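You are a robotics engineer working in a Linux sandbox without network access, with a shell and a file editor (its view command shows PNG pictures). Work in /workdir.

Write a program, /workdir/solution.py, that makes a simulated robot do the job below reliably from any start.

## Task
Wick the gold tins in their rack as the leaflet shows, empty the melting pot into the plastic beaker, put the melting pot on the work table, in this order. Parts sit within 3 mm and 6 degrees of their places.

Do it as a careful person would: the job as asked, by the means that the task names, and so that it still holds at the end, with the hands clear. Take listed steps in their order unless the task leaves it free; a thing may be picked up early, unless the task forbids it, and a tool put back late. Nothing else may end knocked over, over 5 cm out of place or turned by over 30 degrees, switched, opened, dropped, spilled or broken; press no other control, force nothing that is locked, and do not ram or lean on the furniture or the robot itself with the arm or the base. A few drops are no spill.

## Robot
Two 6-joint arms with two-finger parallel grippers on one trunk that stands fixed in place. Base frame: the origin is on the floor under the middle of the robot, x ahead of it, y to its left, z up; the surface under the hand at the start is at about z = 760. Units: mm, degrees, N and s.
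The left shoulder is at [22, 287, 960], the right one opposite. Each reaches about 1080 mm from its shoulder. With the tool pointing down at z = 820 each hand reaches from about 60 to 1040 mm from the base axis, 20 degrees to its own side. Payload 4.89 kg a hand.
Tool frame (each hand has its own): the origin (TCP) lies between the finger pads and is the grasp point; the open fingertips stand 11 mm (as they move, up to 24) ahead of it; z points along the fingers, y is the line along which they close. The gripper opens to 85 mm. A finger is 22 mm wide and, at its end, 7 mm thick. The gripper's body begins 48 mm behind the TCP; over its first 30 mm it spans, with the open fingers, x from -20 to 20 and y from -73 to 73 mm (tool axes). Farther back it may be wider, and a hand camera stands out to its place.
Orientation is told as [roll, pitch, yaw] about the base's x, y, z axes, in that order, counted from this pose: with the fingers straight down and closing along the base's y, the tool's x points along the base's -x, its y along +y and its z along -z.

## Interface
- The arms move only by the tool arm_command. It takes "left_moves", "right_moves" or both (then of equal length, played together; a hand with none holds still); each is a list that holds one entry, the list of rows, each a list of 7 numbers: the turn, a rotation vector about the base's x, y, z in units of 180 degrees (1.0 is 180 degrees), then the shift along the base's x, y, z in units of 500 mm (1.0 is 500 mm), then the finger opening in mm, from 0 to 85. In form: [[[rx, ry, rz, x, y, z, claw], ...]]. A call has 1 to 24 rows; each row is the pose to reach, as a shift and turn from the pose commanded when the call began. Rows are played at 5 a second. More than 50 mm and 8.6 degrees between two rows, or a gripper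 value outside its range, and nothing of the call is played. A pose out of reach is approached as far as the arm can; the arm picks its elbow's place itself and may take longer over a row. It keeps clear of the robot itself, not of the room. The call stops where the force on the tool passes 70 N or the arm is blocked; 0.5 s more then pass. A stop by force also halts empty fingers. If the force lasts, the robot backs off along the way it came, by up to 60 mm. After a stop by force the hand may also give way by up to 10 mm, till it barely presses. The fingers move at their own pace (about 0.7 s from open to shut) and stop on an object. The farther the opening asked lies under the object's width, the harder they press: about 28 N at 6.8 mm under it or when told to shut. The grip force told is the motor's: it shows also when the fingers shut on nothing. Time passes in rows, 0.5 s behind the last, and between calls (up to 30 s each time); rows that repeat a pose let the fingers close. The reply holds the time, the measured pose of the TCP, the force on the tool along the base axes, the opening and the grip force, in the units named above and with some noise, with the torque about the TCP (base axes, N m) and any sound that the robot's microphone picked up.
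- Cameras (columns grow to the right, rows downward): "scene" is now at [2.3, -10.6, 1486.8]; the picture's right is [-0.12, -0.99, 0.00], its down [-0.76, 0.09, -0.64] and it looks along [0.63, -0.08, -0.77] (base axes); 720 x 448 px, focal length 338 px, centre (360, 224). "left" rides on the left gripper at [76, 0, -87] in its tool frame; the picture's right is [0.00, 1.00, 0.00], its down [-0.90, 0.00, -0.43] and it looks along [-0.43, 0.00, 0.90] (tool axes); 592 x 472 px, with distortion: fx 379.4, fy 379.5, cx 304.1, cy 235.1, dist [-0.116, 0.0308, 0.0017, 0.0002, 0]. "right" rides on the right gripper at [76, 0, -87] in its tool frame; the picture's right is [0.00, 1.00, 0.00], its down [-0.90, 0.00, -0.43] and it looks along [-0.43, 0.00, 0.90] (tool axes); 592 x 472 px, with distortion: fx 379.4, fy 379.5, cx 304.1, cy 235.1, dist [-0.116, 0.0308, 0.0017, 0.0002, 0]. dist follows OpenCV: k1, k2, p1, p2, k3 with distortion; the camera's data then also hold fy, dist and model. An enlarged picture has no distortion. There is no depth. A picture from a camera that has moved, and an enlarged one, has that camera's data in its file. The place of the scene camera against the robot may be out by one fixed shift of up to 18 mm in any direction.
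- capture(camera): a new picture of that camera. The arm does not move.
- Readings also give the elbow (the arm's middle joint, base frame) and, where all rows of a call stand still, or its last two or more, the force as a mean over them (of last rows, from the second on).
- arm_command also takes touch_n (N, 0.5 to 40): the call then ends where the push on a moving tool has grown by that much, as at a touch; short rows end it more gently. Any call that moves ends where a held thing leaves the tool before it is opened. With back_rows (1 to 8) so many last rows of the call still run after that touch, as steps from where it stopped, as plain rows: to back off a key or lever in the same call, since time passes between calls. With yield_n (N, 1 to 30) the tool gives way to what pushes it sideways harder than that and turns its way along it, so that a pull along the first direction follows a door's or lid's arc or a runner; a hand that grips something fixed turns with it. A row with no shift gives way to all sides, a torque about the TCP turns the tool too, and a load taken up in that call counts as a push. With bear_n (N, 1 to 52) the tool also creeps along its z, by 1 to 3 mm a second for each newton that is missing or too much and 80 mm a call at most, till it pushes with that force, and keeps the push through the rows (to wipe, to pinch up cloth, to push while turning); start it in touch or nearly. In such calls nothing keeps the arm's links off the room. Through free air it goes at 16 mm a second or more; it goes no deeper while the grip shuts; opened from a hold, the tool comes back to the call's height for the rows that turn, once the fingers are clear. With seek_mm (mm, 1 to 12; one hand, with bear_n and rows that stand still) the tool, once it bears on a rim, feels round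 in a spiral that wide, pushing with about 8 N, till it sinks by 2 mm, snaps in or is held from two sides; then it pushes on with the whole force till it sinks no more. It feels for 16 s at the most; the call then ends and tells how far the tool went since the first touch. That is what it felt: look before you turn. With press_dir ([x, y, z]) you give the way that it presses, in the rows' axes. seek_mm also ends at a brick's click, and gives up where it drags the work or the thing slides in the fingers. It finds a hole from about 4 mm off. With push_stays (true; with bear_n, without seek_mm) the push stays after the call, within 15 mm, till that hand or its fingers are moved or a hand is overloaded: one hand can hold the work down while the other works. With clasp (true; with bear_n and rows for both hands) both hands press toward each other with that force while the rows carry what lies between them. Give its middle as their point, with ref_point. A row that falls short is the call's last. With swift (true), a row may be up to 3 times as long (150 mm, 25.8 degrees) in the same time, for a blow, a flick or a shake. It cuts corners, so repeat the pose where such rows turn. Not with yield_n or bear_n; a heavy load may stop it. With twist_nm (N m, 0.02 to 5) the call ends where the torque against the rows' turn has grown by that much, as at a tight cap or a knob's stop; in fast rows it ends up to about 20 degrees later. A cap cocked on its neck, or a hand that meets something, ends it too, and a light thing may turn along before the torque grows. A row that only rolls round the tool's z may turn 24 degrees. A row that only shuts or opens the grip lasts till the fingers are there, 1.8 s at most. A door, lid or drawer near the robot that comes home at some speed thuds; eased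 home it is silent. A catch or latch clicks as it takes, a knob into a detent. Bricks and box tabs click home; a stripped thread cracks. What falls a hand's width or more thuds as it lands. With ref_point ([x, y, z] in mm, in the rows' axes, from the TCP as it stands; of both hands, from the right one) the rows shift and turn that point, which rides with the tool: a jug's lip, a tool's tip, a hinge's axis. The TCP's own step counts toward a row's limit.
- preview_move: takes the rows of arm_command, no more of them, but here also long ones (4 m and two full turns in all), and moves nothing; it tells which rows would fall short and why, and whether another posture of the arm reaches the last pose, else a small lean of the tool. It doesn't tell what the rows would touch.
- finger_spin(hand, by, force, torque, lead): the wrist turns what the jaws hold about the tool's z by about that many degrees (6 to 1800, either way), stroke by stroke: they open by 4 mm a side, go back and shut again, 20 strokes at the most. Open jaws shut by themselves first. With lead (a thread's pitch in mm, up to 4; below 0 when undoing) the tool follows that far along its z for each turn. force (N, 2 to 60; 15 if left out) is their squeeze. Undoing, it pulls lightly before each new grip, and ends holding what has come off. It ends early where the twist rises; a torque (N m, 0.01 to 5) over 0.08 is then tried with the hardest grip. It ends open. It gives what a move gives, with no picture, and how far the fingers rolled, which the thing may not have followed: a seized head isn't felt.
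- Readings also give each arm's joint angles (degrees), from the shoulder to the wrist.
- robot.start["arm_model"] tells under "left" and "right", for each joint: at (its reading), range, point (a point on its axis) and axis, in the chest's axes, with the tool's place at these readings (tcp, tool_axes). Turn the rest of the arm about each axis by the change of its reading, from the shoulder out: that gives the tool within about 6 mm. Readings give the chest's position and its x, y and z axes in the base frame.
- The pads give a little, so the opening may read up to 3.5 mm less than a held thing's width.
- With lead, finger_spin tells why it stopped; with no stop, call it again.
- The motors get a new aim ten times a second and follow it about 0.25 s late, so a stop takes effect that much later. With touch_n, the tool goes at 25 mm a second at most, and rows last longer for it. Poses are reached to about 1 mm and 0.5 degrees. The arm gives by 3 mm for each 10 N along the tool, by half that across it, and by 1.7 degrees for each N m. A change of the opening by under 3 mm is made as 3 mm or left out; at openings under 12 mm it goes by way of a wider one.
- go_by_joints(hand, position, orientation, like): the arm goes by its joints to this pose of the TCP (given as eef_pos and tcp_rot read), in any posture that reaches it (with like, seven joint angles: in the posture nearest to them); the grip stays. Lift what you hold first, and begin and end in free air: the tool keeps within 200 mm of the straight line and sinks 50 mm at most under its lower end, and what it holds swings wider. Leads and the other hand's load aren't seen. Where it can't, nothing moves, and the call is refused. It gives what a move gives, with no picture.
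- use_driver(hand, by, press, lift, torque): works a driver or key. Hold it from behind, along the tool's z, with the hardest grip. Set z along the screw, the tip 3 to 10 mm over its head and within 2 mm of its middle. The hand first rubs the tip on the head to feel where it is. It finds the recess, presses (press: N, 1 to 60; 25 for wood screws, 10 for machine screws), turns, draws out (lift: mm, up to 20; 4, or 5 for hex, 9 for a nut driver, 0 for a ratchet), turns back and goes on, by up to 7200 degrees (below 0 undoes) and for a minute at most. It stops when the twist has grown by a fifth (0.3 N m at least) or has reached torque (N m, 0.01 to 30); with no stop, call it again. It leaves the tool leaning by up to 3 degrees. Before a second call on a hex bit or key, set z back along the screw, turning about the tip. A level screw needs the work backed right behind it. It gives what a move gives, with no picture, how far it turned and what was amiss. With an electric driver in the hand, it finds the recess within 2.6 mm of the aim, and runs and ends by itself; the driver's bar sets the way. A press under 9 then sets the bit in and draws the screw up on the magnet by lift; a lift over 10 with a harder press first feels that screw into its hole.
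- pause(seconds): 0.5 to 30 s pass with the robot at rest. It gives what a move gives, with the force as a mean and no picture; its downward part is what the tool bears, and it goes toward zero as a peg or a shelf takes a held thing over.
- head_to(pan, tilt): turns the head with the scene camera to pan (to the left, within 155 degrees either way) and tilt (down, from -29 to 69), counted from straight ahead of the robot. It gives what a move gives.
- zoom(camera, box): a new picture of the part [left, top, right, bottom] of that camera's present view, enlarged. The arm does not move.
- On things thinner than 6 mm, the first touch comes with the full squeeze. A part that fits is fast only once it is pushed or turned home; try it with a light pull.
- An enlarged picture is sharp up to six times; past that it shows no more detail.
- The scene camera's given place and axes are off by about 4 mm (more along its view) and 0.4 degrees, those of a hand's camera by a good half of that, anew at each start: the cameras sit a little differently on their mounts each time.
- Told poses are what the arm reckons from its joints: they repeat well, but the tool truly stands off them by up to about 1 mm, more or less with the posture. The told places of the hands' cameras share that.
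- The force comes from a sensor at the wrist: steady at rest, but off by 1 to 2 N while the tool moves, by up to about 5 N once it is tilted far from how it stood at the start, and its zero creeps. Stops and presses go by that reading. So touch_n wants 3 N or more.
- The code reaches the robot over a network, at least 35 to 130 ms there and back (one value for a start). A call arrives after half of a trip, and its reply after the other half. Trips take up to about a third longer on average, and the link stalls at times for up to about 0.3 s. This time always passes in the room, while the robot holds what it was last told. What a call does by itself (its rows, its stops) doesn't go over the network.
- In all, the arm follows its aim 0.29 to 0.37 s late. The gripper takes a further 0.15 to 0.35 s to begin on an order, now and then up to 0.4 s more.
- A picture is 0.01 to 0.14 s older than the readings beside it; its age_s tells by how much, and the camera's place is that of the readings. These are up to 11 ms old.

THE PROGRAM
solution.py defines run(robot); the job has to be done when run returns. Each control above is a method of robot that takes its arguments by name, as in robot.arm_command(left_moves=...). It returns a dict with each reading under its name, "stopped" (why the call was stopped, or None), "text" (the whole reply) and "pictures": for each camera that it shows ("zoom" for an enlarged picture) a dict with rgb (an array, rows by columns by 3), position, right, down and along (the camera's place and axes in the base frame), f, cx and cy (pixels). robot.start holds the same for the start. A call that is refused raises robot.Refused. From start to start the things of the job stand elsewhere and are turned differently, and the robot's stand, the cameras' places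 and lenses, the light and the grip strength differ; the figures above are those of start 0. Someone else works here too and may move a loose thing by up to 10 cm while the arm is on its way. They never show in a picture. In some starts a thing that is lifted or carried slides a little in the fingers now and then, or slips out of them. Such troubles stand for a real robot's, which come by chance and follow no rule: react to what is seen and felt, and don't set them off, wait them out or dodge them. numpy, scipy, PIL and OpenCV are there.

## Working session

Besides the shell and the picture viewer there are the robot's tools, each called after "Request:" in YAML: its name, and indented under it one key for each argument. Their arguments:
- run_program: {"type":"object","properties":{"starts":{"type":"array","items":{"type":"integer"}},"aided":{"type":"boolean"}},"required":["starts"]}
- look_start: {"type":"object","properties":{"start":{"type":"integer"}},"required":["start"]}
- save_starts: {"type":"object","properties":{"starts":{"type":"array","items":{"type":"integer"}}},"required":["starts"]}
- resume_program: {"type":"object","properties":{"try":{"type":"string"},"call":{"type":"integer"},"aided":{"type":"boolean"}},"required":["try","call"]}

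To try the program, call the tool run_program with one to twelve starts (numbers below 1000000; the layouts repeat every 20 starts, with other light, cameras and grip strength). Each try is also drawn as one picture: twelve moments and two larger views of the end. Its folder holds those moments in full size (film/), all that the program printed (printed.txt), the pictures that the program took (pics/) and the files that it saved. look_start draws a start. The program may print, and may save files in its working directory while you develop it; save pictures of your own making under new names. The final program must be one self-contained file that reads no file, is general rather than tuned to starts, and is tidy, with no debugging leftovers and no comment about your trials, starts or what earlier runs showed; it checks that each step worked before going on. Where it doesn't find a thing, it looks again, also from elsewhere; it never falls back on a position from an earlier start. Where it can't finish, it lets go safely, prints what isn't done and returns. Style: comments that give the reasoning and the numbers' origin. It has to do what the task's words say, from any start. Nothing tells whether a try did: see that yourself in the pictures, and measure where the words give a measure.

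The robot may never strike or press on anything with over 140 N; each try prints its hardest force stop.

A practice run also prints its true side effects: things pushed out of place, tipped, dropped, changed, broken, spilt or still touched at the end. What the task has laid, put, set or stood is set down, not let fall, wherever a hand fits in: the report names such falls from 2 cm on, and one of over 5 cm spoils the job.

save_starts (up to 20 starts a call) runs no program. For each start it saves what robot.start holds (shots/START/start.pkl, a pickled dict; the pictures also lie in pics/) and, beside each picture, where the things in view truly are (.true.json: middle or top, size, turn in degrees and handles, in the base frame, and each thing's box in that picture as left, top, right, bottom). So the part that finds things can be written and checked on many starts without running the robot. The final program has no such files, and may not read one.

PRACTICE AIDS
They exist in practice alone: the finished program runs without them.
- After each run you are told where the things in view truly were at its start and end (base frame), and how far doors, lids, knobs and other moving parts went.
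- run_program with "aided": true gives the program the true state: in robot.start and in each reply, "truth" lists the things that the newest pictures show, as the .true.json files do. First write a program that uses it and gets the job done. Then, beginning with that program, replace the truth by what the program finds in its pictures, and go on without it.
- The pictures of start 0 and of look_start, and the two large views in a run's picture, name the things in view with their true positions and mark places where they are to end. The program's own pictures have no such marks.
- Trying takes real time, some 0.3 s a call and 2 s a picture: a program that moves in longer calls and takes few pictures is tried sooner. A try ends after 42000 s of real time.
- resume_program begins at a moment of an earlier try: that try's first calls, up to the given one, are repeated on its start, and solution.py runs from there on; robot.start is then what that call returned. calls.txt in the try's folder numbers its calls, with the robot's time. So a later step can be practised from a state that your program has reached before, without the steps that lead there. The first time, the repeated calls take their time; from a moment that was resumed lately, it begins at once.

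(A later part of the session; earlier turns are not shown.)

```bash
cd /workdir && cat src/a_base.py src/b_vision.py
```

```text
import contextlib
import copy
import dataclasses
import itertools

import cv2
import numpy as np
from scipy import ndimage
from scipy.optimize import least_squares
from scipy.spatial.transform import Rotation

UP = np.array([0.0, 0.0, 1.0])
TOOL_DOWN = np.diag([-1.0, 1.0, -1.0])  # the tool's axes at roll = pitch = yaw = 0
MOUNT = np.array([75.7, 0.0, -87.1])  # a hand's camera in the tool's frame: the task's figure, refined
FLIPPED = (0, 0, 0, 110, 0, -90, 0)  # joint angles of a posture with the wrist turned over
FELL_SHORT = "it fell short of its aim"


class Trouble(Exception):
    """A step that can't be finished; the text says what is amiss."""


class Lost(Trouble):
    """A thing isn't where it should be: at its place, in the fingers or on its seat."""


class NoWay(Trouble):
    """A pose that an arm can't get to."""


def turn(axis, degrees):
    return Rotation.from_rotvec(np.radians(degrees) * np.asarray(axis, float)).as_matrix()


def spin(degrees):
    return turn(UP, degrees)


def wrap(degrees, period=360.0):
    return (degrees + period / 2) % period - period / 2


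def unit(v):
    return v / (np.linalg.norm(v, axis=-1, keepdims=True) + 1e-12)


def heading(v):
    return float(np.degrees(np.arctan2(v[1], v[0])))


def apart(a, b):
    """Distance as seen from above."""
    return np.linalg.norm(np.asarray(a)[..., :2] - np.asarray(b)[..., :2], axis=-1)


def tool_axes(yaw, lean=0.0, roll=0.0):
    """The tool's axes. It leans about its closing line; a positive lean raises the camera."""
    return spin(yaw) @ turn([1, 0, 0], roll) @ turn([0, 1, 0], lean) @ TOOL_DOWN


def tool_angles(axes, near_yaw):
    yaw, roll, lean = Rotation.from_matrix(axes @ TOOL_DOWN).as_euler("ZXY", degrees=True)
    return np.array([near_yaw + wrap(yaw - near_yaw), lean, roll])


def fingertip(opening):
    """How far the fingertips stand ahead of the TCP (measured by touching the table)."""
    return float(np.interp(opening, [0, 20, 36, 44, 60, 85], [24, 24.3, 22.9, 22, 19, 10.8]))


class View:
    """One picture with its camera."""

    def __init__(self, picture):
        self.rgb = picture.get("rgb")
        self.eye = np.array(picture["position"], float)
        u, _, vt = np.linalg.svd(np.array([picture[k] for k in ("right", "down", "along")], float).T)
        self.axes = u @ vt
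        self.f = np.array([picture["f"], picture.get("fy", picture["f"])], float)
        # The told centre counts from a pixel's corner, OpenCV from its middle.
        self.centre = np.array([picture["cx"], picture["cy"]], float) - 0.5
        self.dist = np.array(picture.get("dist", np.zeros(5)), float)
        self.size = np.array(self.rgb.shape[1::-1])
        self.tcp = self.tool = self.opening = None  # set for a hand's camera
        self.cache = {}

    def corrected(self, error):
        """The view with its camera shifted (mm) and turned (degrees) in the camera's own axes."""
        view = copy.copy(self)
        view.eye = self.eye + self.axes @ error[:3]
        view.axes = self.axes @ Rotation.from_rotvec(np.radians(error[3:6])).as_matrix()
        return view

    def in_hand(self):
        """The view of a hand's camera, told in the tool's frame."""
        view = copy.copy(self)
        view.eye, view.axes = (self.eye - self.tcp) @ self.tool, self.tool.T @ self.axes
        view.tcp, view.tool = np.zeros(3), np.eye(3)
        return view

    def depth(self, points):
        return (np.asarray(points, float) - self.eye) @ self.axes[:, 2]

    def project(self, points):
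        q = (np.asarray(points, float) - self.eye) @ self.axes
        z = np.maximum(q[..., 2], 1e-3)
        # Clipped, as the lens polynomial would fold far points back into the picture.
        x, y = np.clip(q[..., 0] / z, -3, 3), np.clip(q[..., 1] / z, -3, 3)
        k1, k2, p1, p2, k3 = self.dist
        r = np.minimum(x * x + y * y, 2.0)
        gain = 1 + r * (k1 + r * (k2 + r * k3))
        bent = [x * gain + 2 * p1 * x * y + p2 * (r + 2 * x * x), y * gain + p1 * (r + 2 * y * y) + 2 * p2 * x * y]
        return np.stack(bent, -1) * self.f + self.centre

    def rays(self, pixels):
        matrix = np.array([[self.f[0], 0, self.centre[0]], [0, self.f[1], self.centre[1]], [0, 0, 1]])
        flat = cv2.undistortPointsIter(np.array(pixels, float).reshape(-1, 1, 2), matrix, self.dist, None, None,
                                       (cv2.TERM_CRITERIA_COUNT, 12, 0)).reshape(-1, 2)
        return unit(np.c_[flat, np.ones(len(flat))] @ self.axes.T)

    def on_level(self, pixels, z):
        rays = self.rays(pixels)
        return self.eye + rays * ((z - self.eye[2]) / np.minimum(rays[:, 2], -1e-3))[:, None]


class Arm:
    """One arm with its gripper and camera. A pose is a TCP position and (yaw, lean, roll)."""

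    def __init__(self, robot, name):
        self.robot, self.name = robot, name
        self.model = robot.start["arm_model"][name]
        self.chest = np.array(robot.start["chest position"], float)
        self.read(robot.start)
        self.aim_pos, self.aim_axes = self.pos, self.axes  # rows count from the pose last commanded
        self.angles = np.array([robot.start[name + "_tcp_rot"][2], 0.0, 0.0])
        self.claw, self.flipped = 85.0, False
        self.lens = View(robot.start["pictures"][name])
        # The camera's told place stands off the told TCP by a shift that doesn't turn with the tool.
        self.told_shift = self.lens.eye - self.pos - self.axes @ MOUNT
        self.mount_axes = self.axes.T @ self.lens.axes
        self.camera_error = np.zeros(6)

    def read(self, reply):
        self.pos = np.array(reply[self.name + "_eef_pos"], float)
        self.axes = Rotation.from_euler("xyz", reply[self.name + "_tcp_rot"], degrees=True).as_matrix() @ TOOL_DOWN
        self.joints = np.array(reply[self.name + "_joint angles"], float)
        self.opening = reply[self.name + "_opening"]
        self.squeeze = reply[self.name + "_grip_force"]
        self.force = np.array(reply[self.name + "_contact_force"], float)

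    def follow(self, poses, **options):
        """Plays the poses, one a row. Returns why the arm stopped early, or None."""
        for first in range(0, len(poses), 24):
            part = poses[first:first + 24]
            rows = [np.r_[Rotation.from_matrix(tool_axes(*angles) @ self.aim_axes.T).as_rotvec() / np.pi,
                          (pos - self.aim_pos) / 500, self.claw].tolist() for pos, angles in part]
            reply = self.robot.arm_command(**{self.name + "_moves": [rows]}, **options)
            self.read(reply)
            pos, angles = part[-1]
            if reply["stopped"] or np.linalg.norm(self.pos - pos) > 6:
                off = [np.linalg.norm(p - self.pos) + 100 * np.linalg.norm(tool_axes(*a) - self.axes) for p, a in part]
                self.aim_pos, self.aim_axes = self.pos, self.axes
                self.angles = np.array(part[int(np.argmin(off))][1], float)
                if "left the tool" in (reply["stopped"] or ""):
                    raise Lost(f"the {self.name} hand lost its load")
                return reply["stopped"] or FELL_SHORT
            self.aim_pos, self.aim_axes, self.angles = np.array(pos, float), tool_axes(*angles), np.array(angles, float)
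        return None

    def line_to(self, pos, angles, step, turn_step):
        """Rows for a straight move that eases in and out; the steps are those at its fastest."""
        pos, angles = np.array(pos, float), np.array(angles, float)
        steps = max(np.linalg.norm(pos - self.aim_pos) / step, np.abs(angles - self.angles).sum() / turn_step)
        count = int(np.ceil(steps)) + (3 if steps > 2 else 1)
        pace = np.minimum(np.minimum(np.arange(1, count + 1), np.arange(count, 0, -1)) / 2.5, 1)
        return [(self.aim_pos + t * (pos - self.aim_pos), self.angles + t * (angles - self.angles))
                for t in np.cumsum(pace) / pace.sum()]

    def move(self, pos, angles=None, step=40.0, turn_step=7.0, **options):
        rows = self.line_to(pos, self.angles if angles is None else angles, step, turn_step)
        return self.follow(rows + rows[-1:], **options)  # the last row twice, to be at rest for a picture

    def sink(self, point, place, heights, most_tilt):
        """Brings a point of the tool down over a place, through these heights above it. The arm shifts in
        whole millimetres and turns in half degrees, so a slight tilt about the TCP makes up the last fraction."""
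        upright, tilt = self.aim_axes, np.zeros(2)
        for height in heights:
            lever = self.axes @ point
            per_degree = np.radians(-lever[2])
            miss = place + height * UP - self.pos - lever
            miss[:2] += per_degree * tilt
            shift = np.where(np.abs(miss) > 0.65, miss.round(), 0)
            tilt = np.clip(np.round(2 * (miss - shift)[:2] / per_degree) / 2, -most_tilt, most_tilt)
            stopped = self.move(self.aim_pos + shift, tool_angles(turn([tilt[1], -tilt[0], 0], 1) @ upright, self.angles[0]), touch_n=4.0)
            if stopped:
                return stopped
        return None

    def grip(self, opening):
        """Six rows: the fingers begin up to 0.75 s late and need up to 0.7 s."""
        self.claw = float(opening)
        return self.follow([(self.aim_pos, self.angles)] * 6)

    def weigh(self):
        """The upward force on the resting tool."""
        self.read(self.robot.pause(seconds=0.8))
        return self.force[2]

    def flip(self, pos, angles):
        """Turns the wrist over on the way to a pose, so that the hand can point ahead with its camera on top."""
        joints = self.solve(pos, angles, FLIPPED)
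        if joints is None:
            raise Trouble(f"the {self.name} arm can't turn its wrist over")
        rot = Rotation.from_matrix(tool_axes(*angles) @ TOOL_DOWN).as_euler("xyz", degrees=True)
        reply = self.robot.go_by_joints(hand=self.name, position=np.array(pos, float).tolist(), orientation=rot.tolist(),
                                        like=joints.tolist())
        self.read(reply)
        if reply["stopped"]:
            raise Trouble(f"the {self.name} arm was stopped while turning its wrist over")
        self.aim_pos, self.aim_axes, self.angles = self.pos, self.axes, np.array(angles, float)
        self.flipped = True

    def camera_at(self, target, distance, yaw, slant):
        """The pose that points the camera at a target, slant degrees off straight down towards the yaw."""
        own_slant = np.degrees(np.arccos(self.mount_axes[2, 2]))
        angles = (yaw + 180, own_slant + slant, 0.0) if self.flipped else (yaw, own_slant - slant, 0.0)
        axes = tool_axes(*angles)
        return np.asarray(target) - distance * axes @ self.mount_axes[:, 2] - axes @ MOUNT, angles

    def look(self, around=None, margin=0.0):
        """A picture: all of the view, or enlarged to the given points with a margin (mm)."""
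        if around is None:
            view = View(self.robot.capture(camera=self.name)["pictures"][self.name])
        else:
            lens = copy.copy(self.lens)
            lens.eye, lens.axes = self.pos + self.axes @ MOUNT, self.axes @ self.mount_axes
            around = np.reshape(around, (-1, 3))
            pixels = lens.project(around)
            pad = margin * lens.f[0] / max(lens.depth(around).min(), 50)
            low, high = np.maximum(pixels.min(0) - pad, 0), np.minimum(pixels.max(0) + pad, lens.size)
            half = lens.size * np.clip(((high - low) / lens.size).max(), 1 / 6, 0.95) / 2  # sharp up to six times
            middle = np.clip((low + high) / 2, half, lens.size - half)
            box = np.r_[middle - half, middle + half].round().tolist()
            view = View(self.robot.zoom(camera=self.name, box=box)["pictures"]["zoom"])
        view.eye -= self.told_shift
        view.tool = view.axes @ self.mount_axes.T
        view.tcp = view.eye - view.tool @ MOUNT
        view.opening = self.opening
        return view.corrected(self.camera_error)

    def links(self, joints):
        """TCP, tool axes and each joint's axis and point at these joint angles."""
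        rot, shift, axes, points = np.eye(3), self.chest, [], []
        for axis, point, change in zip(np.array(self.model["axis"]), np.array(self.model["point"]),
                                       joints - self.model["at"]):
            axes.append(rot @ axis)
            points.append(rot @ point + shift)
            step = turn(axis, change)
            rot, shift = rot @ step, shift + rot @ (point - step @ point)
        return rot @ self.model["tcp"] + shift, rot @ np.array(self.model["tool_axes"]).T, np.array(axes), np.array(points)

    def solve(self, pos, angles, near=None):
        """Joint angles for a pose, in the present posture or that of near; None if the arm can't."""
        joints, wanted = np.array(self.joints if near is None else near, float), tool_axes(*angles)
        if near is None:  # the wrist has to unwind the long way where the yaw asks for it
            joints[6] += (angles[0] - self.angles[0]) * np.sign(self.links(joints)[2][6, 2])
        for _ in range(40):
            tcp, tool, axes, points = self.links(joints)
            miss = np.r_[(pos - tcp) / 300, Rotation.from_matrix(wanted @ tool.T).as_rotvec()]
            if np.abs(miss).max() < 2e-3:
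                low, high = np.array(self.model["range"]).T
                inside = (joints > low + 4) & (joints < high - 4) | (low == high)
                return joints if inside.all() and abs(joints[3]) > 30 else None  # a stretched elbow follows badly
            jacobian = np.vstack([np.cross(axes, tcp - points).T / 300, axes.T])
            change = np.linalg.solve(jacobian.T @ jacobian + 1e-3 * np.eye(7), jacobian.T @ miss)
            joints += np.degrees(change * min(1, 0.5 / np.abs(change).max()))
        return None
# ---------------------------------------------------------------- picture tools

def finger_boxes(opening):
    """Boxes round the fingers and their links, as (low corner, high corner) in the tool's frame."""
    tip, gap = fingertip(opening), max(opening, 0) / 2
    boxes = [((-11, gap, tip - 38), (11, gap + 7, tip)),
             ((-11, gap + 5, tip - 42), (11, gap + 14, tip - 6)),
             ((-18, gap + 2, tip - 60), (18, gap + 34, tip - 39)),
             ((-20, max(gap - 12, 0), -92), (20, 74, tip - 60))]
    return [box for low, high in boxes
            for box in ((low, high), ((low[0], -high[1], low[2]), (high[0], -low[1], high[2])))]


def open_view(view):
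    """1 where a picture shows the room, 0 at its border and where the hand's own fingers are."""
    if "open" not in view.cache:
        mask = np.zeros(view.rgb.shape[:2], np.float32)
        mask[3:-3, 3:-3] = 1
        if view.tcp is not None:
            for low, high in finger_boxes(view.opening):
                sides = [np.linspace(a - 0.7, b + 0.7, 4) for a, b in zip(low, high)]
                blank(mask, view, np.stack(np.meshgrid(*sides), -1).reshape(-1, 3) @ view.tool.T + view.tcp)
        view.cache["open"] = mask
    return view.cache["open"]


def blank(mask, view, points):
    """Takes what a body with these corners hides out of a picture's mask."""
    cv2.fillConvexPoly(mask, cv2.convexHull(view.project(points).astype(np.int32)), 0)


def tones(view, blur):
    """Logarithms of the colours: their differences don't depend on the light's strength or cast."""
    blur = round(max(blur, 0.6), 1)
    if blur not in view.cache:
        view.cache[blur] = np.log(cv2.GaussianBlur(view.rgb.astype(np.float32), (0, 0), blur) + 20)
    return view.cache[blur]


def hues(view):
    """Per pixel log(red / green) and log(green / blue), counted from the white of the cloth."""
    if "hues" not in view.cache:
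        logs = np.log(cv2.GaussianBlur(view.rgb.astype(np.float32), (0, 0), 0.8) + 6)
        ratios = logs[..., :2] - logs[..., 1:]
        pale = (logs[..., 1] > np.percentile(logs[..., 1], 50)) & (np.abs(ratios).max(-1) < 0.22)
        view.cache["hues"] = ratios - (np.median(ratios[pale], 0) if pale.mean() > 0.05 else 0)
    return view.cache["hues"]


def sample(image, pixels):
    pixels = np.asarray(pixels, np.float32)
    flat = pixels.reshape(-1, pixels.shape[-2], 2)
    values = cv2.remap(image, flat[..., 0], flat[..., 1], cv2.INTER_LINEAR, borderMode=cv2.BORDER_REPLICATE)
    return values.reshape(pixels.shape[:-1] + image.shape[2:])


def pixels_per_mm(view, point):
    return view.f[0] / max(float(view.depth(point)), 40.0)


class Grid:
    """A level raster over the table: rows go with x, columns with y."""

    def __init__(self, middle, half, cell):
        self.middle, self.cell = np.array(middle[:2], float), cell
        counts = np.ceil(np.broadcast_to(half, 2) / cell)
        self.xy = np.stack(np.meshgrid(*[m + cell * np.arange(-n, n + 1) for m, n in zip(self.middle, counts)],
                                       indexing="ij"), -1)

    def pixels(self, view, z):
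        return view.project(np.dstack([self.xy, np.full(self.xy.shape[:2], z)]))

    def stamp(self, points, weights):
        """A kernel that sums a map over these points, which are given from a thing's middle."""
        half = int(np.abs(points).max() / self.cell) + 2
        kernel = np.zeros((2 * half + 1, 2 * half + 1), np.float32)
        np.add.at(kernel, tuple(np.round(points / self.cell + half).astype(int).T), weights)
        return kernel


def summed(image, kernel):
    return cv2.filter2D(image, -1, kernel, borderType=cv2.BORDER_CONSTANT)


def edge_field(image, seen, faint):
    """A picture's edges as (cos, sin) of twice their direction.

    Twice the direction makes light-to-dark and dark-to-light alike. All edges much stronger
    than faint count the same, so the cloth's bold print averages out along an outline.
    """
    dx, dy = (cv2.Sobel(image, cv2.CV_32F, *order, scale=1 / 8) for order in ((0, 1), (1, 0)))
    xx, yy, xy = (cv2.GaussianBlur((a * b).mean(-1), (0, 0), 0.7) for a, b in ((dx, dx), (dy, dy), (dx, dy)))
    weight = seen / (xx + yy + faint ** 2)
    return (xx - yy) * weight, 2 * xy * weight


def edge_map(view, grid, z, faint):
    """The edges as seen from above at height z, and what is in view."""
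    pixels = grid.pixels(view, z)
    image = sample(tones(view, 0.45 * grid.cell * pixels_per_mm(view, np.r_[grid.middle, z])), pixels)
    seen = (sample(open_view(view), pixels) > 0.99).astype(np.float32)
    return *edge_field(image, seen, faint), seen


# An outline is an array of rows (x, y, z, three of its direction, half width). A half width
# of 0 is a plain edge; otherwise it is a wire or a thin wall with an edge on either side.

def ring(x, y, z, radius, count, half_width=0.0):
    a = (np.arange(count) + 0.5) * 2 * np.pi / count
    return np.c_[x + radius * np.cos(a), y + radius * np.sin(a), 0 * a + z, -np.sin(a), np.cos(a), 0 * a, 0 * a + half_width]


def stroke(start, end, count, half_width=0.0):
    start, end = np.array(start, float), np.array(end, float)
    points = start + np.outer((np.arange(count) + 0.5) / count, end - start)
    return np.c_[points, np.tile(unit(end - start), (count, 1)), np.full(count, half_width)]


def oblong(x, y, z, spacing):
    corners = [np.array(c, float) for c in ((x, y, z), (-x, y, z), (-x, -y, z), (x, -y, z))]
    return np.vstack([stroke(a, b, int(np.linalg.norm(b - a) / spacing) + 2)
                      for a, b in zip(corners, corners[1:] + corners[:1])])


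class Thing:
    """Where a thing is: the middle of its foot, and its axes."""

    def __init__(self, pos, axes=None, support=0.0):
        self.pos = np.array(pos, float)
        self.axes = np.eye(3) if axes is None else axes
        self.support = support  # the share of its outline that the pictures bear out

    @property
    def yaw(self):
        return heading(self.axes[:, 0])

    @property
    def tilt(self):
        return float(np.degrees(np.arccos(np.clip(self.axes[2, 2], -1, 1))))

    def at(self, points):
        return np.asarray(points, float) @ self.axes.T + self.pos

    def seen_from(self, pos, axes):
        return Thing((self.pos - pos) @ axes, axes.T @ self.axes, self.support)

    def carried_by(self, pos, axes):
        return Thing(pos + axes @ self.pos, axes @ self.axes, self.support)


def outline_scores(views, grid, outline, foot, yaws=(0,), faint=0.012):
    """For each yaw, a map of how well a level outline fits the edges with the thing's foot at that height."""
    levels = [(outline[outline[:, 2] == z], [edge_map(view, grid, foot + z, faint) for view in views])
              for z in np.unique(outline[:, 2])]
    levels = [(part, np.sum(maps, 0)) for part, maps in levels]
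    scores = []
    for yaw in yaws:
        total = seen = 0
        for part, (cos, sin, visible) in levels:
            points = (part[:, :3] @ spin(yaw).T)[:, :2]
            twice = 2 * (np.arctan2(part[:, 4], part[:, 3]) + np.radians(yaw + 90))
            total = total + summed(cos, grid.stamp(points, np.cos(twice))) + summed(sin, grid.stamp(points, np.sin(twice)))
            seen = seen + summed(visible, grid.stamp(points, np.ones(len(part))))
        scores.append(total / np.maximum(seen, 0.7 * len(outline) * len(views)))
    return np.array(scores)


def tamed(misses, scale):
    """Misses far beyond the scale count little more than those near it."""
    return np.sign(misses) * scale * np.sqrt(np.log1p((misses / scale) ** 2))


def edges_near(view, points, directions, half_widths, reach, faint):
    """Looks across an outline, up to reach mm to either side, for the edge that runs along it.

    Returns the pixel found for each point, the direction across, and whether it was in view and found.
    """
    scale = pixels_per_mm(view, points.mean(0))
    pixels = view.project(points)
    along = unit(view.project(points + 0.1 * directions) - pixels)
    across = along[:, ::-1] * [1, -1]
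    image = tones(view, min(0.15 * scale, 1.5))
    span = max(reach * scale, 2.0)
    offsets = np.linspace(-span, span, 2 * int(min(span * 2, 40)) + 1)
    half = max(1.0, 0.2 * scale)
    length = max(1.5, 0.7 * scale)

    def contrast(shift):
        middle = pixels[:, None] + across[:, None] * (offsets + shift[:, None])[..., None]
        change = sum(sample(image, middle + (k * length * along + half * across)[:, None])
                     - sample(image, middle + (k * length * along - half * across)[:, None]) for k in (-1, 0, 1)) / 3
        return np.sqrt((change ** 2).mean(-1))

    widths = half_widths * view.f[0] / np.maximum(view.depth(points), 40)
    strength = np.sqrt(contrast(-widths) * contrast(widths)) if widths.any() else contrast(widths)
    liking = np.sqrt(strength) * (1 - 0.4 * (offsets / span) ** 2)  # of two edges, rather the nearer
    liking[:, 1:-1] *= (strength[:, 1:-1] >= strength[:, :-2]) & (strength[:, 1:-1] >= strength[:, 2:])
    best = liking[:, 1:-1].argmax(1) + 1
    before, peak, after = (strength[np.arange(len(best)), best + k] for k in (-1, 0, 1))
    offset = offsets[best] + np.clip((before - after) / (2 * (before - 2 * peak + after) - 1e-9), -1, 1) * (offsets[1] - offsets[0])
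    visible = sample(open_view(view), pixels[None])[0] > 0.99
    found = visible & (peak > faint) & (peak >= before) & (peak >= after)
    return pixels + across * offset[:, None], across, visible, found


def fit(outline, guess, views, leeway, reaches=(3, 1.5, 0.8), faint=0.03):
    """Moves a thing until its outline lies on the pictures' edges.

    leeway says how far the guess may be out: mm along x, y, z and degrees about them; 0 holds
    that value. outline is an array, or a function of the camera's place in the thing's frame.
    """
    leeway = np.array(leeway, float)
    free = leeway > 0

    def moved(values):
        change = np.zeros(6)
        change[free] = values
        return Thing(guess.pos + change[:3], Rotation.from_rotvec(np.radians(change[3:])).as_matrix() @ guess.axes)

    values = np.zeros(free.sum())
    for reach in reaches:
        thing, marks, in_view = moved(values), [], 0
        for view in views:
            rows = outline((view.eye - thing.pos) @ thing.axes) if callable(outline) else outline
            edge, across, visible, found = edges_near(view, thing.at(rows[:, :3]), rows[:, 3:6] @ thing.axes.T,
                                                      rows[:, 6], reach, faint)
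            in_view += max(visible.sum(), 0.25 * len(rows))
            scale = pixels_per_mm(view, thing.pos)
            marks.append((view, rows[found, :3], edge[found], across[found] / (0.6 + 0.1 * scale)))

        def misses(values):
            thing = moved(values)
            gaps = [((view.project(thing.at(points)) - edge) * across).sum(1) for view, points, edge, across in marks]
            return np.r_[tamed(np.concatenate(gaps), max(0.7, reach / 2)), values / leeway[free]]

        result = least_squares(misses, values, max_nfev=12)
        values = result.x
    thing = moved(values)
    thing.support = float((np.abs(result.fun[:-len(values)]) < tamed(1.3, max(0.7, reach / 2))).sum() / in_view)
    return thing


# ---------------------------------------------------------------- matched points

def features(view):
    if "features" not in view.cache:
        points, marks = cv2.SIFT_create(2500, contrastThreshold=0.025).detectAndCompute(
            cv2.cvtColor(view.rgb, cv2.COLOR_RGB2GRAY), open_view(view).astype(np.uint8))
        # OpenCV's SIFT tells its places a quarter of a pixel too far right and down.
        view.cache["features"] = np.array([p.pt for p in points]).reshape(-1, 2) - 0.25, marks
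    return view.cache["features"]


def matches(views):
    """For each pair of pictures: their numbers and the pixels that look alike."""
    pairs = []
    for i, j in itertools.combinations(range(len(views)), 2):
        (first, marks_first), (second, marks_second) = features(views[i]), features(views[j])
        if min(len(first), len(second)) > 10:
            alike = cv2.BFMatcher(crossCheck=True).match(marks_first, marks_second)
            pairs.append((i, j, first[[m.queryIdx for m in alike]], second[[m.trainIdx for m in alike]]))
    return pairs


def crossings(views):
    """The points in space where the rays of matched pixels meet."""
    points = [np.zeros((0, 3))]
    for i, j, first, second in matches(views):
        a, b, between = views[i].rays(first), views[j].rays(second), views[j].eye - views[i].eye
        normal = np.cross(a, b)
        square = (normal ** 2).sum(1) + 1e-12
        s, t = (np.cross(between, b) * normal).sum(1) / square, (np.cross(between, a) * normal).sum(1) / square
        good = (np.abs(normal @ between) < 0.004 * s * np.sqrt(square)) & (square > 0.01) & (np.minimum(s, t) > 100)
        points.append(views[i].eye + (a * s[:, None])[good])
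    return np.vstack(points)


def calibrate(views, table):
    """How a hand's camera truly sits: the error that makes the cloth's print agree in all pictures.

    Returns that error and the table's height as this arm reckons it, or None with too few matches.
    """
    pairs = []
    for i, j, first, second in matches(views):
        near = np.flatnonzero(apart(views[i].on_level(first, table), views[j].on_level(second, table)) < 9)
        if len(near) >= 8:
            near = near[::max(1, len(near) // 60)]
            pairs.append((i, j, views[i].rays(first[near]) @ views[i].axes, views[j].rays(second[near]) @ views[j].axes))
    if sum(len(pair[2]) for pair in pairs) < 100:
        return None
    # The mount's told spread, the table's, and for each picture the arm's own small error.
    spread = np.r_[[2.5] * 3, [0.25] * 3, 1.5, np.tile([0.3] * 3 + [0.03] * 3, len(views))]

    def misses(values, scale):
        errors = values * spread
        fixed = [view.corrected(errors[:6] + errors[7 + 6 * k:13 + 6 * k]) for k, view in enumerate(views)]
        gaps = []
        for i, j, first, second in pairs:
            rays = first @ fixed[i].axes.T
            points = fixed[i].eye + rays * ((table + errors[6] - fixed[i].eye[2]) / rays[:, 2:])
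            gaps.append((unit(points - fixed[j].eye) @ fixed[j].axes - second)[:, :2].ravel() * fixed[j].f[0])
        return np.r_[2 * tamed(np.concatenate(gaps), scale), values]

    values = np.zeros(len(spread))
    for scale in (2.0, 0.5):
        values = least_squares(misses, values, args=(scale,), max_nfev=12).x
    errors = values * spread
    return errors[:6], table + errors[6]
```

```bash
cd /workdir && cat src/c_things.py
```

```text
# ---------------------------------------------------------------- the things of the job
# Sizes in mm, measured in enlarged pictures; heights count from a thing's foot.

RACK_TOP, POCKET_FLOOR, PIN_SHOULDER, PIN_TOP = 20.0, 12.0, 36.0, 61.0
POCKETS = np.array([(x, y, POCKET_FLOOR) for y in (-31, 31) for x in (-31, 31)])
PINS = np.array([(x, y, 0.0) for y in (-31, 31) for x in (-72, 72)])
TIN_RADIUS, TIN_HEIGHT = 19.0, 19.0
WICK_HEIGHT, WICK_RADIUS, TAB_RADIUS, WICK_FLOOR = 40.0, 1.2, 7.5, POCKET_FLOOR + 1.5
BAR_HEIGHT, BAR_HOLES, RAIL_TOP = 8.0, (-72, -31, 31, 72), 15.0
BOARD_FLOOR, BOARD_TOP = 4.0, 8.0
TABLE = 760.0  # the task's figure; each arm's own reckoning comes with its camera's calibration

RACK_EDGE = oblong(86, 58, RACK_TOP, 5)
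RACK_OUTLINE = np.vstack([RACK_EDGE] + [ring(x, y, RACK_TOP, 20, 28) for x, y, _ in POCKETS])
SHOULDERS = np.vstack([ring(x, y, PIN_SHOULDER, 6.5, 16) for x, y, _ in PINS])
TIN_RIM = ring(0, 0, TIN_HEIGHT - 0.45, TIN_RADIUS, 80, 0.55)
TAB_OUTLINE = ring(0, 0, 1.2, 7.27, 40)
BAR_OUTLINE = np.vstack([oblong(82, 8, BAR_HEIGHT, 4)] + [ring(x, 0, BAR_HEIGHT, 3.6, 12) for x in BAR_HOLES])


def tint(view, red, blue):
    """1 where log(red / green) and log(green / blue) lie in these ranges."""
    if (red, blue) not in view.cache:
        view.cache[red, blue] = cv2.inRange(hues(view), (red[0], blue[0]), (red[1], blue[1])).astype(np.float32) / 255
    return view.cache[red, blue]


def brown(view):
    return tint(view, (0.24, 0.65), (0.45, 1.0))


def gold(view):
    return tint(view, (0.0, 0.75), (0.95, 9))


def teal(view):
    return tint(view, (-1.3, -0.3), (-0.3, 0.15))


def colour_map(views, grid, z, colour):
    """The share of the pictures that show this colour at each place of the raster."""
    total = seen = 0
    for view in views:
        pixels = grid.pixels(view, z)
        visible = sample(open_view(view), pixels)
        total, seen = total + visible * sample(colour(view), pixels), seen + visible
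    return (total / np.maximum(seen, len(views) / 2)).astype(np.float32)


def patch(grid, half_x, half_y, yaw):
    """A kernel that averages a map over an oblong."""
    xs, ys = (np.arange(-half, half + 0.1, grid.cell / 2) for half in (half_x, half_y))
    points = np.stack(np.meshgrid(xs, ys), -1).reshape(-1, 2) @ spin(yaw)[:2, :2].T
    return grid.stamp(points, np.full(len(points), 1 / len(points)))


def best_places(grid, scores, yaws, foot, gap, count):
    """The best places in a stack of score maps, one map for each yaw. Each place found rules out
    those within gap mm along and across it."""
    best, found = scores.max(0), []
    for _ in range(count):
        at = np.unravel_index(np.argmax(best), best.shape)
        found.append(Thing(np.r_[grid.xy[at], foot], spin(yaws[int(np.argmax(scores[:, at[0], at[1]]))]), float(best[at])))
        best[np.linalg.norm((grid.xy - grid.xy[at]) @ found[-1].axes[:2, :2] / gap, axis=-1) < 1] = -np.inf
    return found


def spot_rack_edges(views, middle, half, table):
    """For a hand's camera, in which the wood's sheen can wash out its colour."""
    grid, yaws = Grid(middle, np.add(half, 100), 2.0), np.arange(0, 180, 2)
    return best_places(grid, outline_scores(views, grid, RACK_OUTLINE, table, yaws), yaws, table, 20, 2)


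def spot_rack(views, middle, half, table):
    """For the scene camera, whose place is too uncertain for the edges alone."""
    grid, yaws = Grid(middle, np.add(half, 100), 3.0), np.arange(0, 180, 4)
    wood = colour_map(views, grid, table + RACK_TOP, brown)
    scores = np.array([2 * summed(wood, patch(grid, 84, 56, yaw)) - 2 * summed(wood, patch(grid, 106, 78, yaw)) for yaw in yaws])
    return best_places(grid, scores + outline_scores(views, grid, RACK_OUTLINE, table, yaws), yaws, table, 120, 2)


def spot_bars(views, middle, half, foot):
    grid, yaws = Grid(middle, np.add(half, 90), 2.0), np.arange(0, 180, 3)
    paint = colour_map(views, grid, foot + BAR_HEIGHT, teal)
    # Teal along the bar and none beside it.
    scores = np.array([2 * summed(paint, patch(grid, 80, 7, yaw)) - 2.5 * summed(paint, patch(grid, 84, 24, yaw)) for yaw in yaws])
    return best_places(grid, scores, yaws, foot, (150, 14), 3)


def spot_tins(views, middle, half, foot):
    grid = Grid(middle, np.add(half, 30), 1.25)
    shine = colour_map(views, grid, foot + TIN_HEIGHT / 2, gold)
    shine = 1.5 * summed(shine, patch(grid, 15, 15, 0)) - summed(shine, patch(grid, 32, 32, 0))
    # Highlights eat into the gold, so the rim has to tell the exact place.
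    rims = outline_scores(views, grid, ring(0, 0, TIN_HEIGHT, TIN_RADIUS, 90), foot, faint=0.03)
    return best_places(grid, np.clip(shine, 0, 0.5) * (1 + 2 * rims), [0], foot, 34, 6)


def rod_map(view, scale):
    """Per pixel, from 0 to 1: how much it looks like part of an upright wick, which differs from what lies on both
    its sides and stays the same along its length."""
    coarse = np.stack(np.meshgrid(*[np.linspace(0, n - 1, 24) for n in view.size]), -1).reshape(-1, 2)
    points = view.eye + 300 * view.rays(coarse)
    along = cv2.resize(unit(view.project(points + UP) - view.project(points)).reshape(24, 24, 2), tuple(view.size.tolist()))
    across = along[..., ::-1] * [1, -1]
    pixels = np.stack(np.meshgrid(*[np.arange(n) for n in view.size]), -1)
    image = tones(view, 0.5 * scale)

    def change(way, mm):
        return np.sqrt(((sample(image, pixels + way * (mm * scale)) - image) ** 2).mean(-1))

    beside = np.minimum(change(across, 2.6), change(across, -2.6))
    lengthwise = (change(along, 2.6) + change(along, -2.6)) / 2
    return (beside / (beside + lengthwise + 0.03)).astype(np.float32)


def spot_wicks(views, middle, half, foot):
    grid = Grid(middle, half, 1.0)
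    total = seen = 0
    for view in views:
        rods = rod_map(view, pixels_per_mm(view, np.r_[grid.middle, foot + 20]))
        for z in np.arange(8, WICK_HEIGHT - 2, 4):
            pixels = grid.pixels(view, foot + z)
            visible = sample(open_view(view), pixels)
            total, seen = total + visible * (sample(rods, pixels) - 0.2), seen + visible / 8
    rods = total / 8 / np.maximum(seen, 0.75 * len(views))
    tabs = outline_scores(views, grid, TAB_OUTLINE, foot)[0]
    return best_places(grid, (rods + 0.5 * cv2.dilate(tabs, np.ones((3, 3))))[None], [0], foot, 14, 8)


def facing(rows, eye):
    """For each row of a ring round the z axis: is it on the camera's side of the wall's two outlines?"""
    return ((eye[:2] - rows[:, :2]) * rows[:, :2]).sum(1) > 0


def flanks(eye, low, high, count):
    """The two outlines of a round wall; low and high are its (radius, z) at both ends."""
    towards, spread = heading(eye), np.degrees(np.arccos(min(high[0] / max(np.hypot(*eye[:2]), 1e-6), 1)))
    return np.vstack([stroke(*[spin(towards + side * spread) @ [radius, 0, z] for radius, z in (low, high)], count)
                      for side in (-1, 1)])


def tin_outline(eye):
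    base = ring(0, 0, 1, TIN_RADIUS, 80)
    return np.vstack([TIN_RIM[facing(TIN_RIM, eye) | (eye[2] > TIN_HEIGHT)], base[facing(base, eye) | (eye[2] < 0)],
                      flanks(eye, (TIN_RADIUS, 2), (TIN_RADIUS, TIN_HEIGHT - 4), 5)])


def held_tin_outline(eye):
    """Only the near and far arcs: the jaws press the sides in, which would make the tin seem farther off."""
    rows = tin_outline(eye)
    return rows[np.abs(rows[:, :3] @ unit(np.cross(UP, eye))) < 11]


def held_tab_outline(eye):
    """In the air, what stands out of the tab's near side is its lower edge."""
    rows = ring(0, 0, 1.2, TAB_RADIUS - 0.1, 40)
    rows[facing(rows, eye), 2] = 0
    return rows


def wick_outline(eye, lowest=8.0):
    tip = ring(0, 0, WICK_HEIGHT, 0.8, 16)
    return np.vstack([TAB_OUTLINE, tip[~facing(tip, eye)], stroke((0, 0, lowest), (0, 0, WICK_HEIGHT - 1), 20, WICK_RADIUS)])


def threaded_wick_outline(eye):
    """Of the rod, only what stands out over the bar."""
    return wick_outline(eye, PIN_SHOULDER + BAR_HEIGHT - WICK_FLOOR)


# A part that has been dropped may lie in any way. These searches give poses to start a fit from.

def colour_space(views, middle, half, table, cell, colour):
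    """The share of the pictures that show a colour, for each point of a raster up to 66 mm over the table."""
    grid, levels = Grid(middle, half, cell), table + np.arange(1, 66, cell)
    shares = np.array([colour_map(views, grid, z, colour) for z in levels])
    return np.array([np.dstack([grid.xy, np.full(grid.xy.shape[:2], z)]) for z in levels]), shares


def pointing(middle, axis, height):
    """A round part of this height with its middle at a place, and its top along an axis."""
    axes = Rotation.align_vectors([axis], [UP])[0].as_matrix()
    return Thing(middle - axes[:, 2] * height / 2, axes)


def fallen_tins(views, middle, half, table):
    """Highlights eat into the gold, so the edges are tried up to 14 mm from each gold lump, at every tilt."""
    points, shares = colour_space(views, middle, half, table, 3.0, gold)
    fullness = ndimage.gaussian_filter(shares ** 3, 2.7, mode="constant")
    peaks = (fullness == ndimage.maximum_filter(fullness, 7)) & (fullness > 0.15)
    fields = [np.dstack(edge_field(tones(view, 0.6 * pixels_per_mm(view, middle)), open_view(view), 0.02)) for view in views]
    shifts = np.array(list(itertools.product(np.arange(-12, 13, 2), repeat=3))) - 2 * UP
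    axes = [spin(way) @ turn([0, 1, 0], tilt) @ UP for tilt in (0, 10, 20, 32, 45, 60, 75, 90)
            for way in np.linspace(0, 360, int(30 * np.sin(np.radians(tilt))) + 1, endpoint=False)]
    guesses = []
    for lump in points[peaks][np.argsort(-fullness[peaks])][:3]:
        poses = [pointing(lump, axis, TIN_HEIGHT) for axis in axes]
        for tin in poses:
            scores = 0
            for view, field in zip(views, fields):
                rows = tin_outline((view.eye - tin.pos) @ tin.axes)[::3]
                pixels = view.project(tin.at(rows[:, :3]))
                twice = 2 * np.arctan2(*(view.project(tin.at(rows[:, :3] + rows[:, 3:6])) - pixels).T)
                edges = sample(field, pixels + (view.project(lump + shifts) - view.project(lump))[:, None])
                scores = scores - (edges[..., 0] * np.cos(twice) + edges[..., 1] * np.sin(twice)).mean(1)
            tin.pos, tin.support = tin.pos + shifts[scores.argmax()], scores.max()
        guesses += sorted(poses, key=lambda tin: -tin.support)[:8]
    return guesses


def fallen_bars(views, middle, half, table):
    points, shares = colour_space(views, middle, half + 80, table, 2.0, teal)
    labels, count = ndimage.label(shares > 0.85)
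    guesses = []
    for label in np.argsort(-np.bincount(labels.ravel())[1:])[:2] + 1:
        blob = points[labels == label]
        along = np.linalg.svd(blob - blob.mean(0), full_matrices=False)[2][0]
        axes = spin(heading(along)) @ turn([0, 1, 0], -np.degrees(np.arcsin(along[2])))
        reach = (blob - blob.mean(0)) @ along  # either end may be hidden
        guesses += [Thing(blob.mean(0) + shift * along + z * axes[:, 2], axes)
                    for shift in (reach.min() + 82, reach.max() - 82) for z in (-8, -4, 0)]
    return guesses


def cream_rods(view, scale):
    """Per pixel, from 0 to 1: how much it looks like part of a wick that lies in any direction. That is cream,
    even along its length and, unlike the stems in the cloth's print, hardly darker than what is beside it."""
    light = np.log(cv2.GaussianBlur(view.rgb[..., 1].astype(np.float32), (0, 0), 0.8) + 6)
    image = np.dstack([light - np.percentile(light, 80), 4 * hues(view)])
    pixels = np.dstack(np.meshgrid(*[np.arange(n, dtype=np.float32) for n in view.size]))
    best = 0
    for way in range(0, 180, 6):
        along, across = (spin(way)[:2, :2].T * scale).astype(np.float32)
        steps = np.array([sample(image, pixels + mm * along) for mm in np.arange(-7.5, 7.6, 2.5, dtype=np.float32)])
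        middle, uneven = steps.mean(0), np.linalg.norm(steps.std(0), axis=-1)
        left, right = (middle - sample(middle, pixels + mm * across) for mm in (-2.6, 2.6))
        ridge = np.sqrt(np.maximum((left * right).sum(-1), 0)) * (np.maximum(left, right)[..., 0] > -0.15)
        cream = cv2.inRange(middle, (-0.5, -0.06, 0.14), (1, 0.28, 0.62)) / 255
        best = np.maximum(best, cream * ridge / (ridge + 4 * uneven + 0.05))
    return (best * open_view(view)).astype(np.float32)


def fallen_wicks(views, middle, half, table):
    """A rod in one picture gives a plane; the rays to its ends in another picture meet that plane on the wick."""
    maps, rods, found = [], [], []
    for view in views:
        scale = pixels_per_mm(view, np.r_[middle[:2], table + 20])
        maps.append(cream_rods(view, scale))
        labels, count = ndimage.label(maps[-1] > 0.42, np.ones((3, 3)))
        for label in np.argsort(-np.bincount(labels.ravel(), maps[-1].ravel() ** 3)[1:])[:12] + 1:
            pixels = np.argwhere(labels == label)[:, ::-1]
            along = np.linalg.svd(pixels - pixels.mean(0), full_matrices=False)[2][0]
            reach = (pixels - pixels.mean(0)) @ along
            if np.ptp(reach) > 6 * scale:
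                rods.append((view, view.rays(pixels.mean(0) + np.outer([reach.min(), reach.max()], along))))
    for (first, rays), (second, other_rays) in itertools.permutations(rods, 2):
        normal = np.cross(*other_rays)
        ends = first.eye + rays * ((second.eye - first.eye) @ normal / (rays @ normal + 1e-12))[:, None]
        if (np.abs(ends - np.r_[middle[:2], table + 33]) < (half, half, 35)).all() and np.linalg.norm(ends[1] - ends[0]) < 40:
            found.append(pointing(ends.mean(0), unit(ends[1] - ends[0]), 0))
            line = found[-1].at(np.outer(np.arange(-10, 11), UP))
            likes = sorted(sample(rod, view.project(line)[None]).mean() for view, rod in zip(views, maps))
            found[-1].support = likes[-2] + 0.3 * np.mean(likes)
    # The cream part begins 6 mm over the tab, at either end.
    return [pointing(rod.pos + shift * axis, axis, WICK_HEIGHT) for rod in distinct(found, 15)[:5] if rod.support > 0.4
            for axis in (rod.axes[:, 2], -rod.axes[:, 2]) for shift in (-11, -7, -3, 1, 5)]


# The beaker and the pot are told by the middle of their rims; the pot's x points away from its handle.
BEAKER_HEIGHT, BEAKER_RADIUS = 90.0, 35.0
POT_DEPTH, POT_RADIUS, POT_LIP, HOT_PLATE = 63.0, 69.0, 62.0, 72.0
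HANDLE_END, HANDLE_LEVEL = 192.0, -3.5
BEAKER_OUTLINE = np.vstack([ring(0, 0, 0, BEAKER_RADIUS, 90, 0.8), ring(0, 0, 2 - BEAKER_HEIGHT, 30, 40, 0.6)])
POT_RIM = np.vstack([ring(0, 0, 0, radius, 120) for radius in (59.5, POT_RADIUS)])
POT_RIM = POT_RIM[np.abs(POT_RIM[:, 0]) > 32]  # the spouts at both sides aren't round
HANDLE = np.vstack([stroke((-a, side * wide, HANDLE_LEVEL), (-b, side * narrow, HANDLE_LEVEL), 16, 1.5)
                    for side in (-1, 1) for a, b, wide, narrow in ((77, 145, 15.4, 11), (145, 178, 11, 11))])
POT_OUTLINE = np.vstack([POT_RIM, HANDLE])


def spot_beaker(views, middle, half, table):
    """It may stand on the table, on a coaster 11 mm thick, or aslant on both."""
    grid, found = Grid(middle, np.add(half, 40), 1.2), []
    for rim in table + BEAKER_HEIGHT + np.array([0, 5, 11]):
        scores = outline_scores(views, grid, ring(0, 0, 0, BEAKER_RADIUS, 180), rim, faint=0.006)
        found += best_places(grid, scores, [0], rim, 30, 3)
    return distinct(found, 30)


def fit_beaker(guess, views):
    leans = [np.eye(3)] + [turn(spin(way)[:, 0], 12) for way in range(0, 360, 60)]
    fits = [fit(BEAKER_OUTLINE, Thing(guess.pos, axes), views, (4, 4, 4, 6, 6, 0), (5, 2.5, 1.2), 0.015) for axes in leans]
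    return max(fits, key=lambda beaker: beaker.support)


def spot_pot(views, middle, half, rim):
    grid, yaws = Grid(middle, np.add(half, 70), 2.0), np.arange(-90, 91, 1.5)
    bowls = best_places(grid, outline_scores(views, grid, POT_RIM, rim, (0, 90)), (0, 0), rim, 50, 3)
    found = []
    for bowl in bowls:
        near = Grid(bowl.pos, HANDLE_END + 10, 1.5)
        scores = outline_scores(views, near, POT_OUTLINE, rim, yaws)
        found += best_places(near, np.where(apart(near.xy, bowl.pos) < 8, scores, -1), yaws, rim, 50, 1)
    return distinct(found, 50)


def find_leaflet(views, table):
    """The leaflet's easel, from the points of its print, which lie on a plane that leans back by 30 degrees.

    It is told by the left end of its front foot, with x to its back.
    """
    points = crossings(views) - table * UP
    points = points[(points[:, 2] > 30) & (points[:, 2] < 275)]
    best = np.zeros((0, 3)), 0
    for yaw in np.arange(-45, 45, 0.5):
        feet = points @ spin(yaw) - np.outer(points[:, 2], [np.tan(np.radians(30)), 0, 0])
        alike = np.abs(feet[:, :1] - feet[:, 0]) < 2.5
        if len(feet) and alike.sum(1).max() > len(best[0]):
            best = feet[alike[alike.sum(1).argmax()]], yaw
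    feet, yaw = best
    if len(feet) < 60:
        return None
    # The print ends 15 mm inside the edge; the last few points may be strays.
    return Thing(spin(yaw) @ [np.median(feet[:, 0]), np.sort(feet[:, 1])[-4] + 18, table], spin(yaw))


def bare_cloth(views, grid, table):
    """For each place of the raster, how far it is to the nearest thing that isn't cloth.

    The cloth is smooth and white but for its green sprigs, so a warm colour or a sharp edge away from
    any green is something else. Most views have to agree, as the arm's shadow has edges too.
    """
    def disc(mm):
        return cv2.getStructuringElement(cv2.MORPH_ELLIPSE, (int(mm / grid.cell) | 1,) * 2)

    foreign = seen = sprigs = 0
    for view in views:
        pixels = grid.pixels(view, table)
        image = sample(tones(view, 0.5 * grid.cell * pixels_per_mm(view, np.r_[grid.middle, table])), pixels)
        visible = cv2.erode(sample(open_view(view), pixels), disc(16)) > 0.99
        red, green, blue = cv2.split(cv2.morphologyEx(image, cv2.MORPH_CLOSE, disc(24)) - image)  # darker than around
        leaf = ((green > 0.15) & (red > green + 0.015) & (blue > green + 0.04)).astype(np.uint8)
        leaf = cv2.morphologyEx(leaf, cv2.MORPH_OPEN, np.ones((2, 2), np.uint8))
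        edge = (np.hypot(*np.gradient(image.mean(-1), grid.cell)) > 0.012) & (cv2.dilate(leaf, disc(30)) == 0)
        warmth = cv2.blur(sample(hues(view), pixels)[..., 0], (3, 3))
        odd = edge | (warmth > 0.1) & (green < 0.15) | (warmth < -0.3)
        foreign, seen, sprigs = foreign + (odd & visible), seen + visible, sprigs + leaf * visible
    taken = cv2.blur(((foreign > 0.6 * seen) | (seen == 0)).astype(np.float32), (5, 5)) > 0.3
    room = cv2.distanceTransform(np.pad(~taken, 1).astype(np.uint8), cv2.DIST_L2, 5)[1:-1, 1:-1] * grid.cell
    return room * cv2.dilate((sprigs > 0).astype(np.uint8), disc(110))  # white without sprigs may be paper


def distinct(things, gap):
    """The best first, without those that lie within gap mm of a better one."""
    kept = []
    for thing in sorted(things, key=lambda thing: -thing.support):
        if all(apart(thing.pos, other.pos) > gap for other in kept):
            kept.append(thing)
    return kept
```

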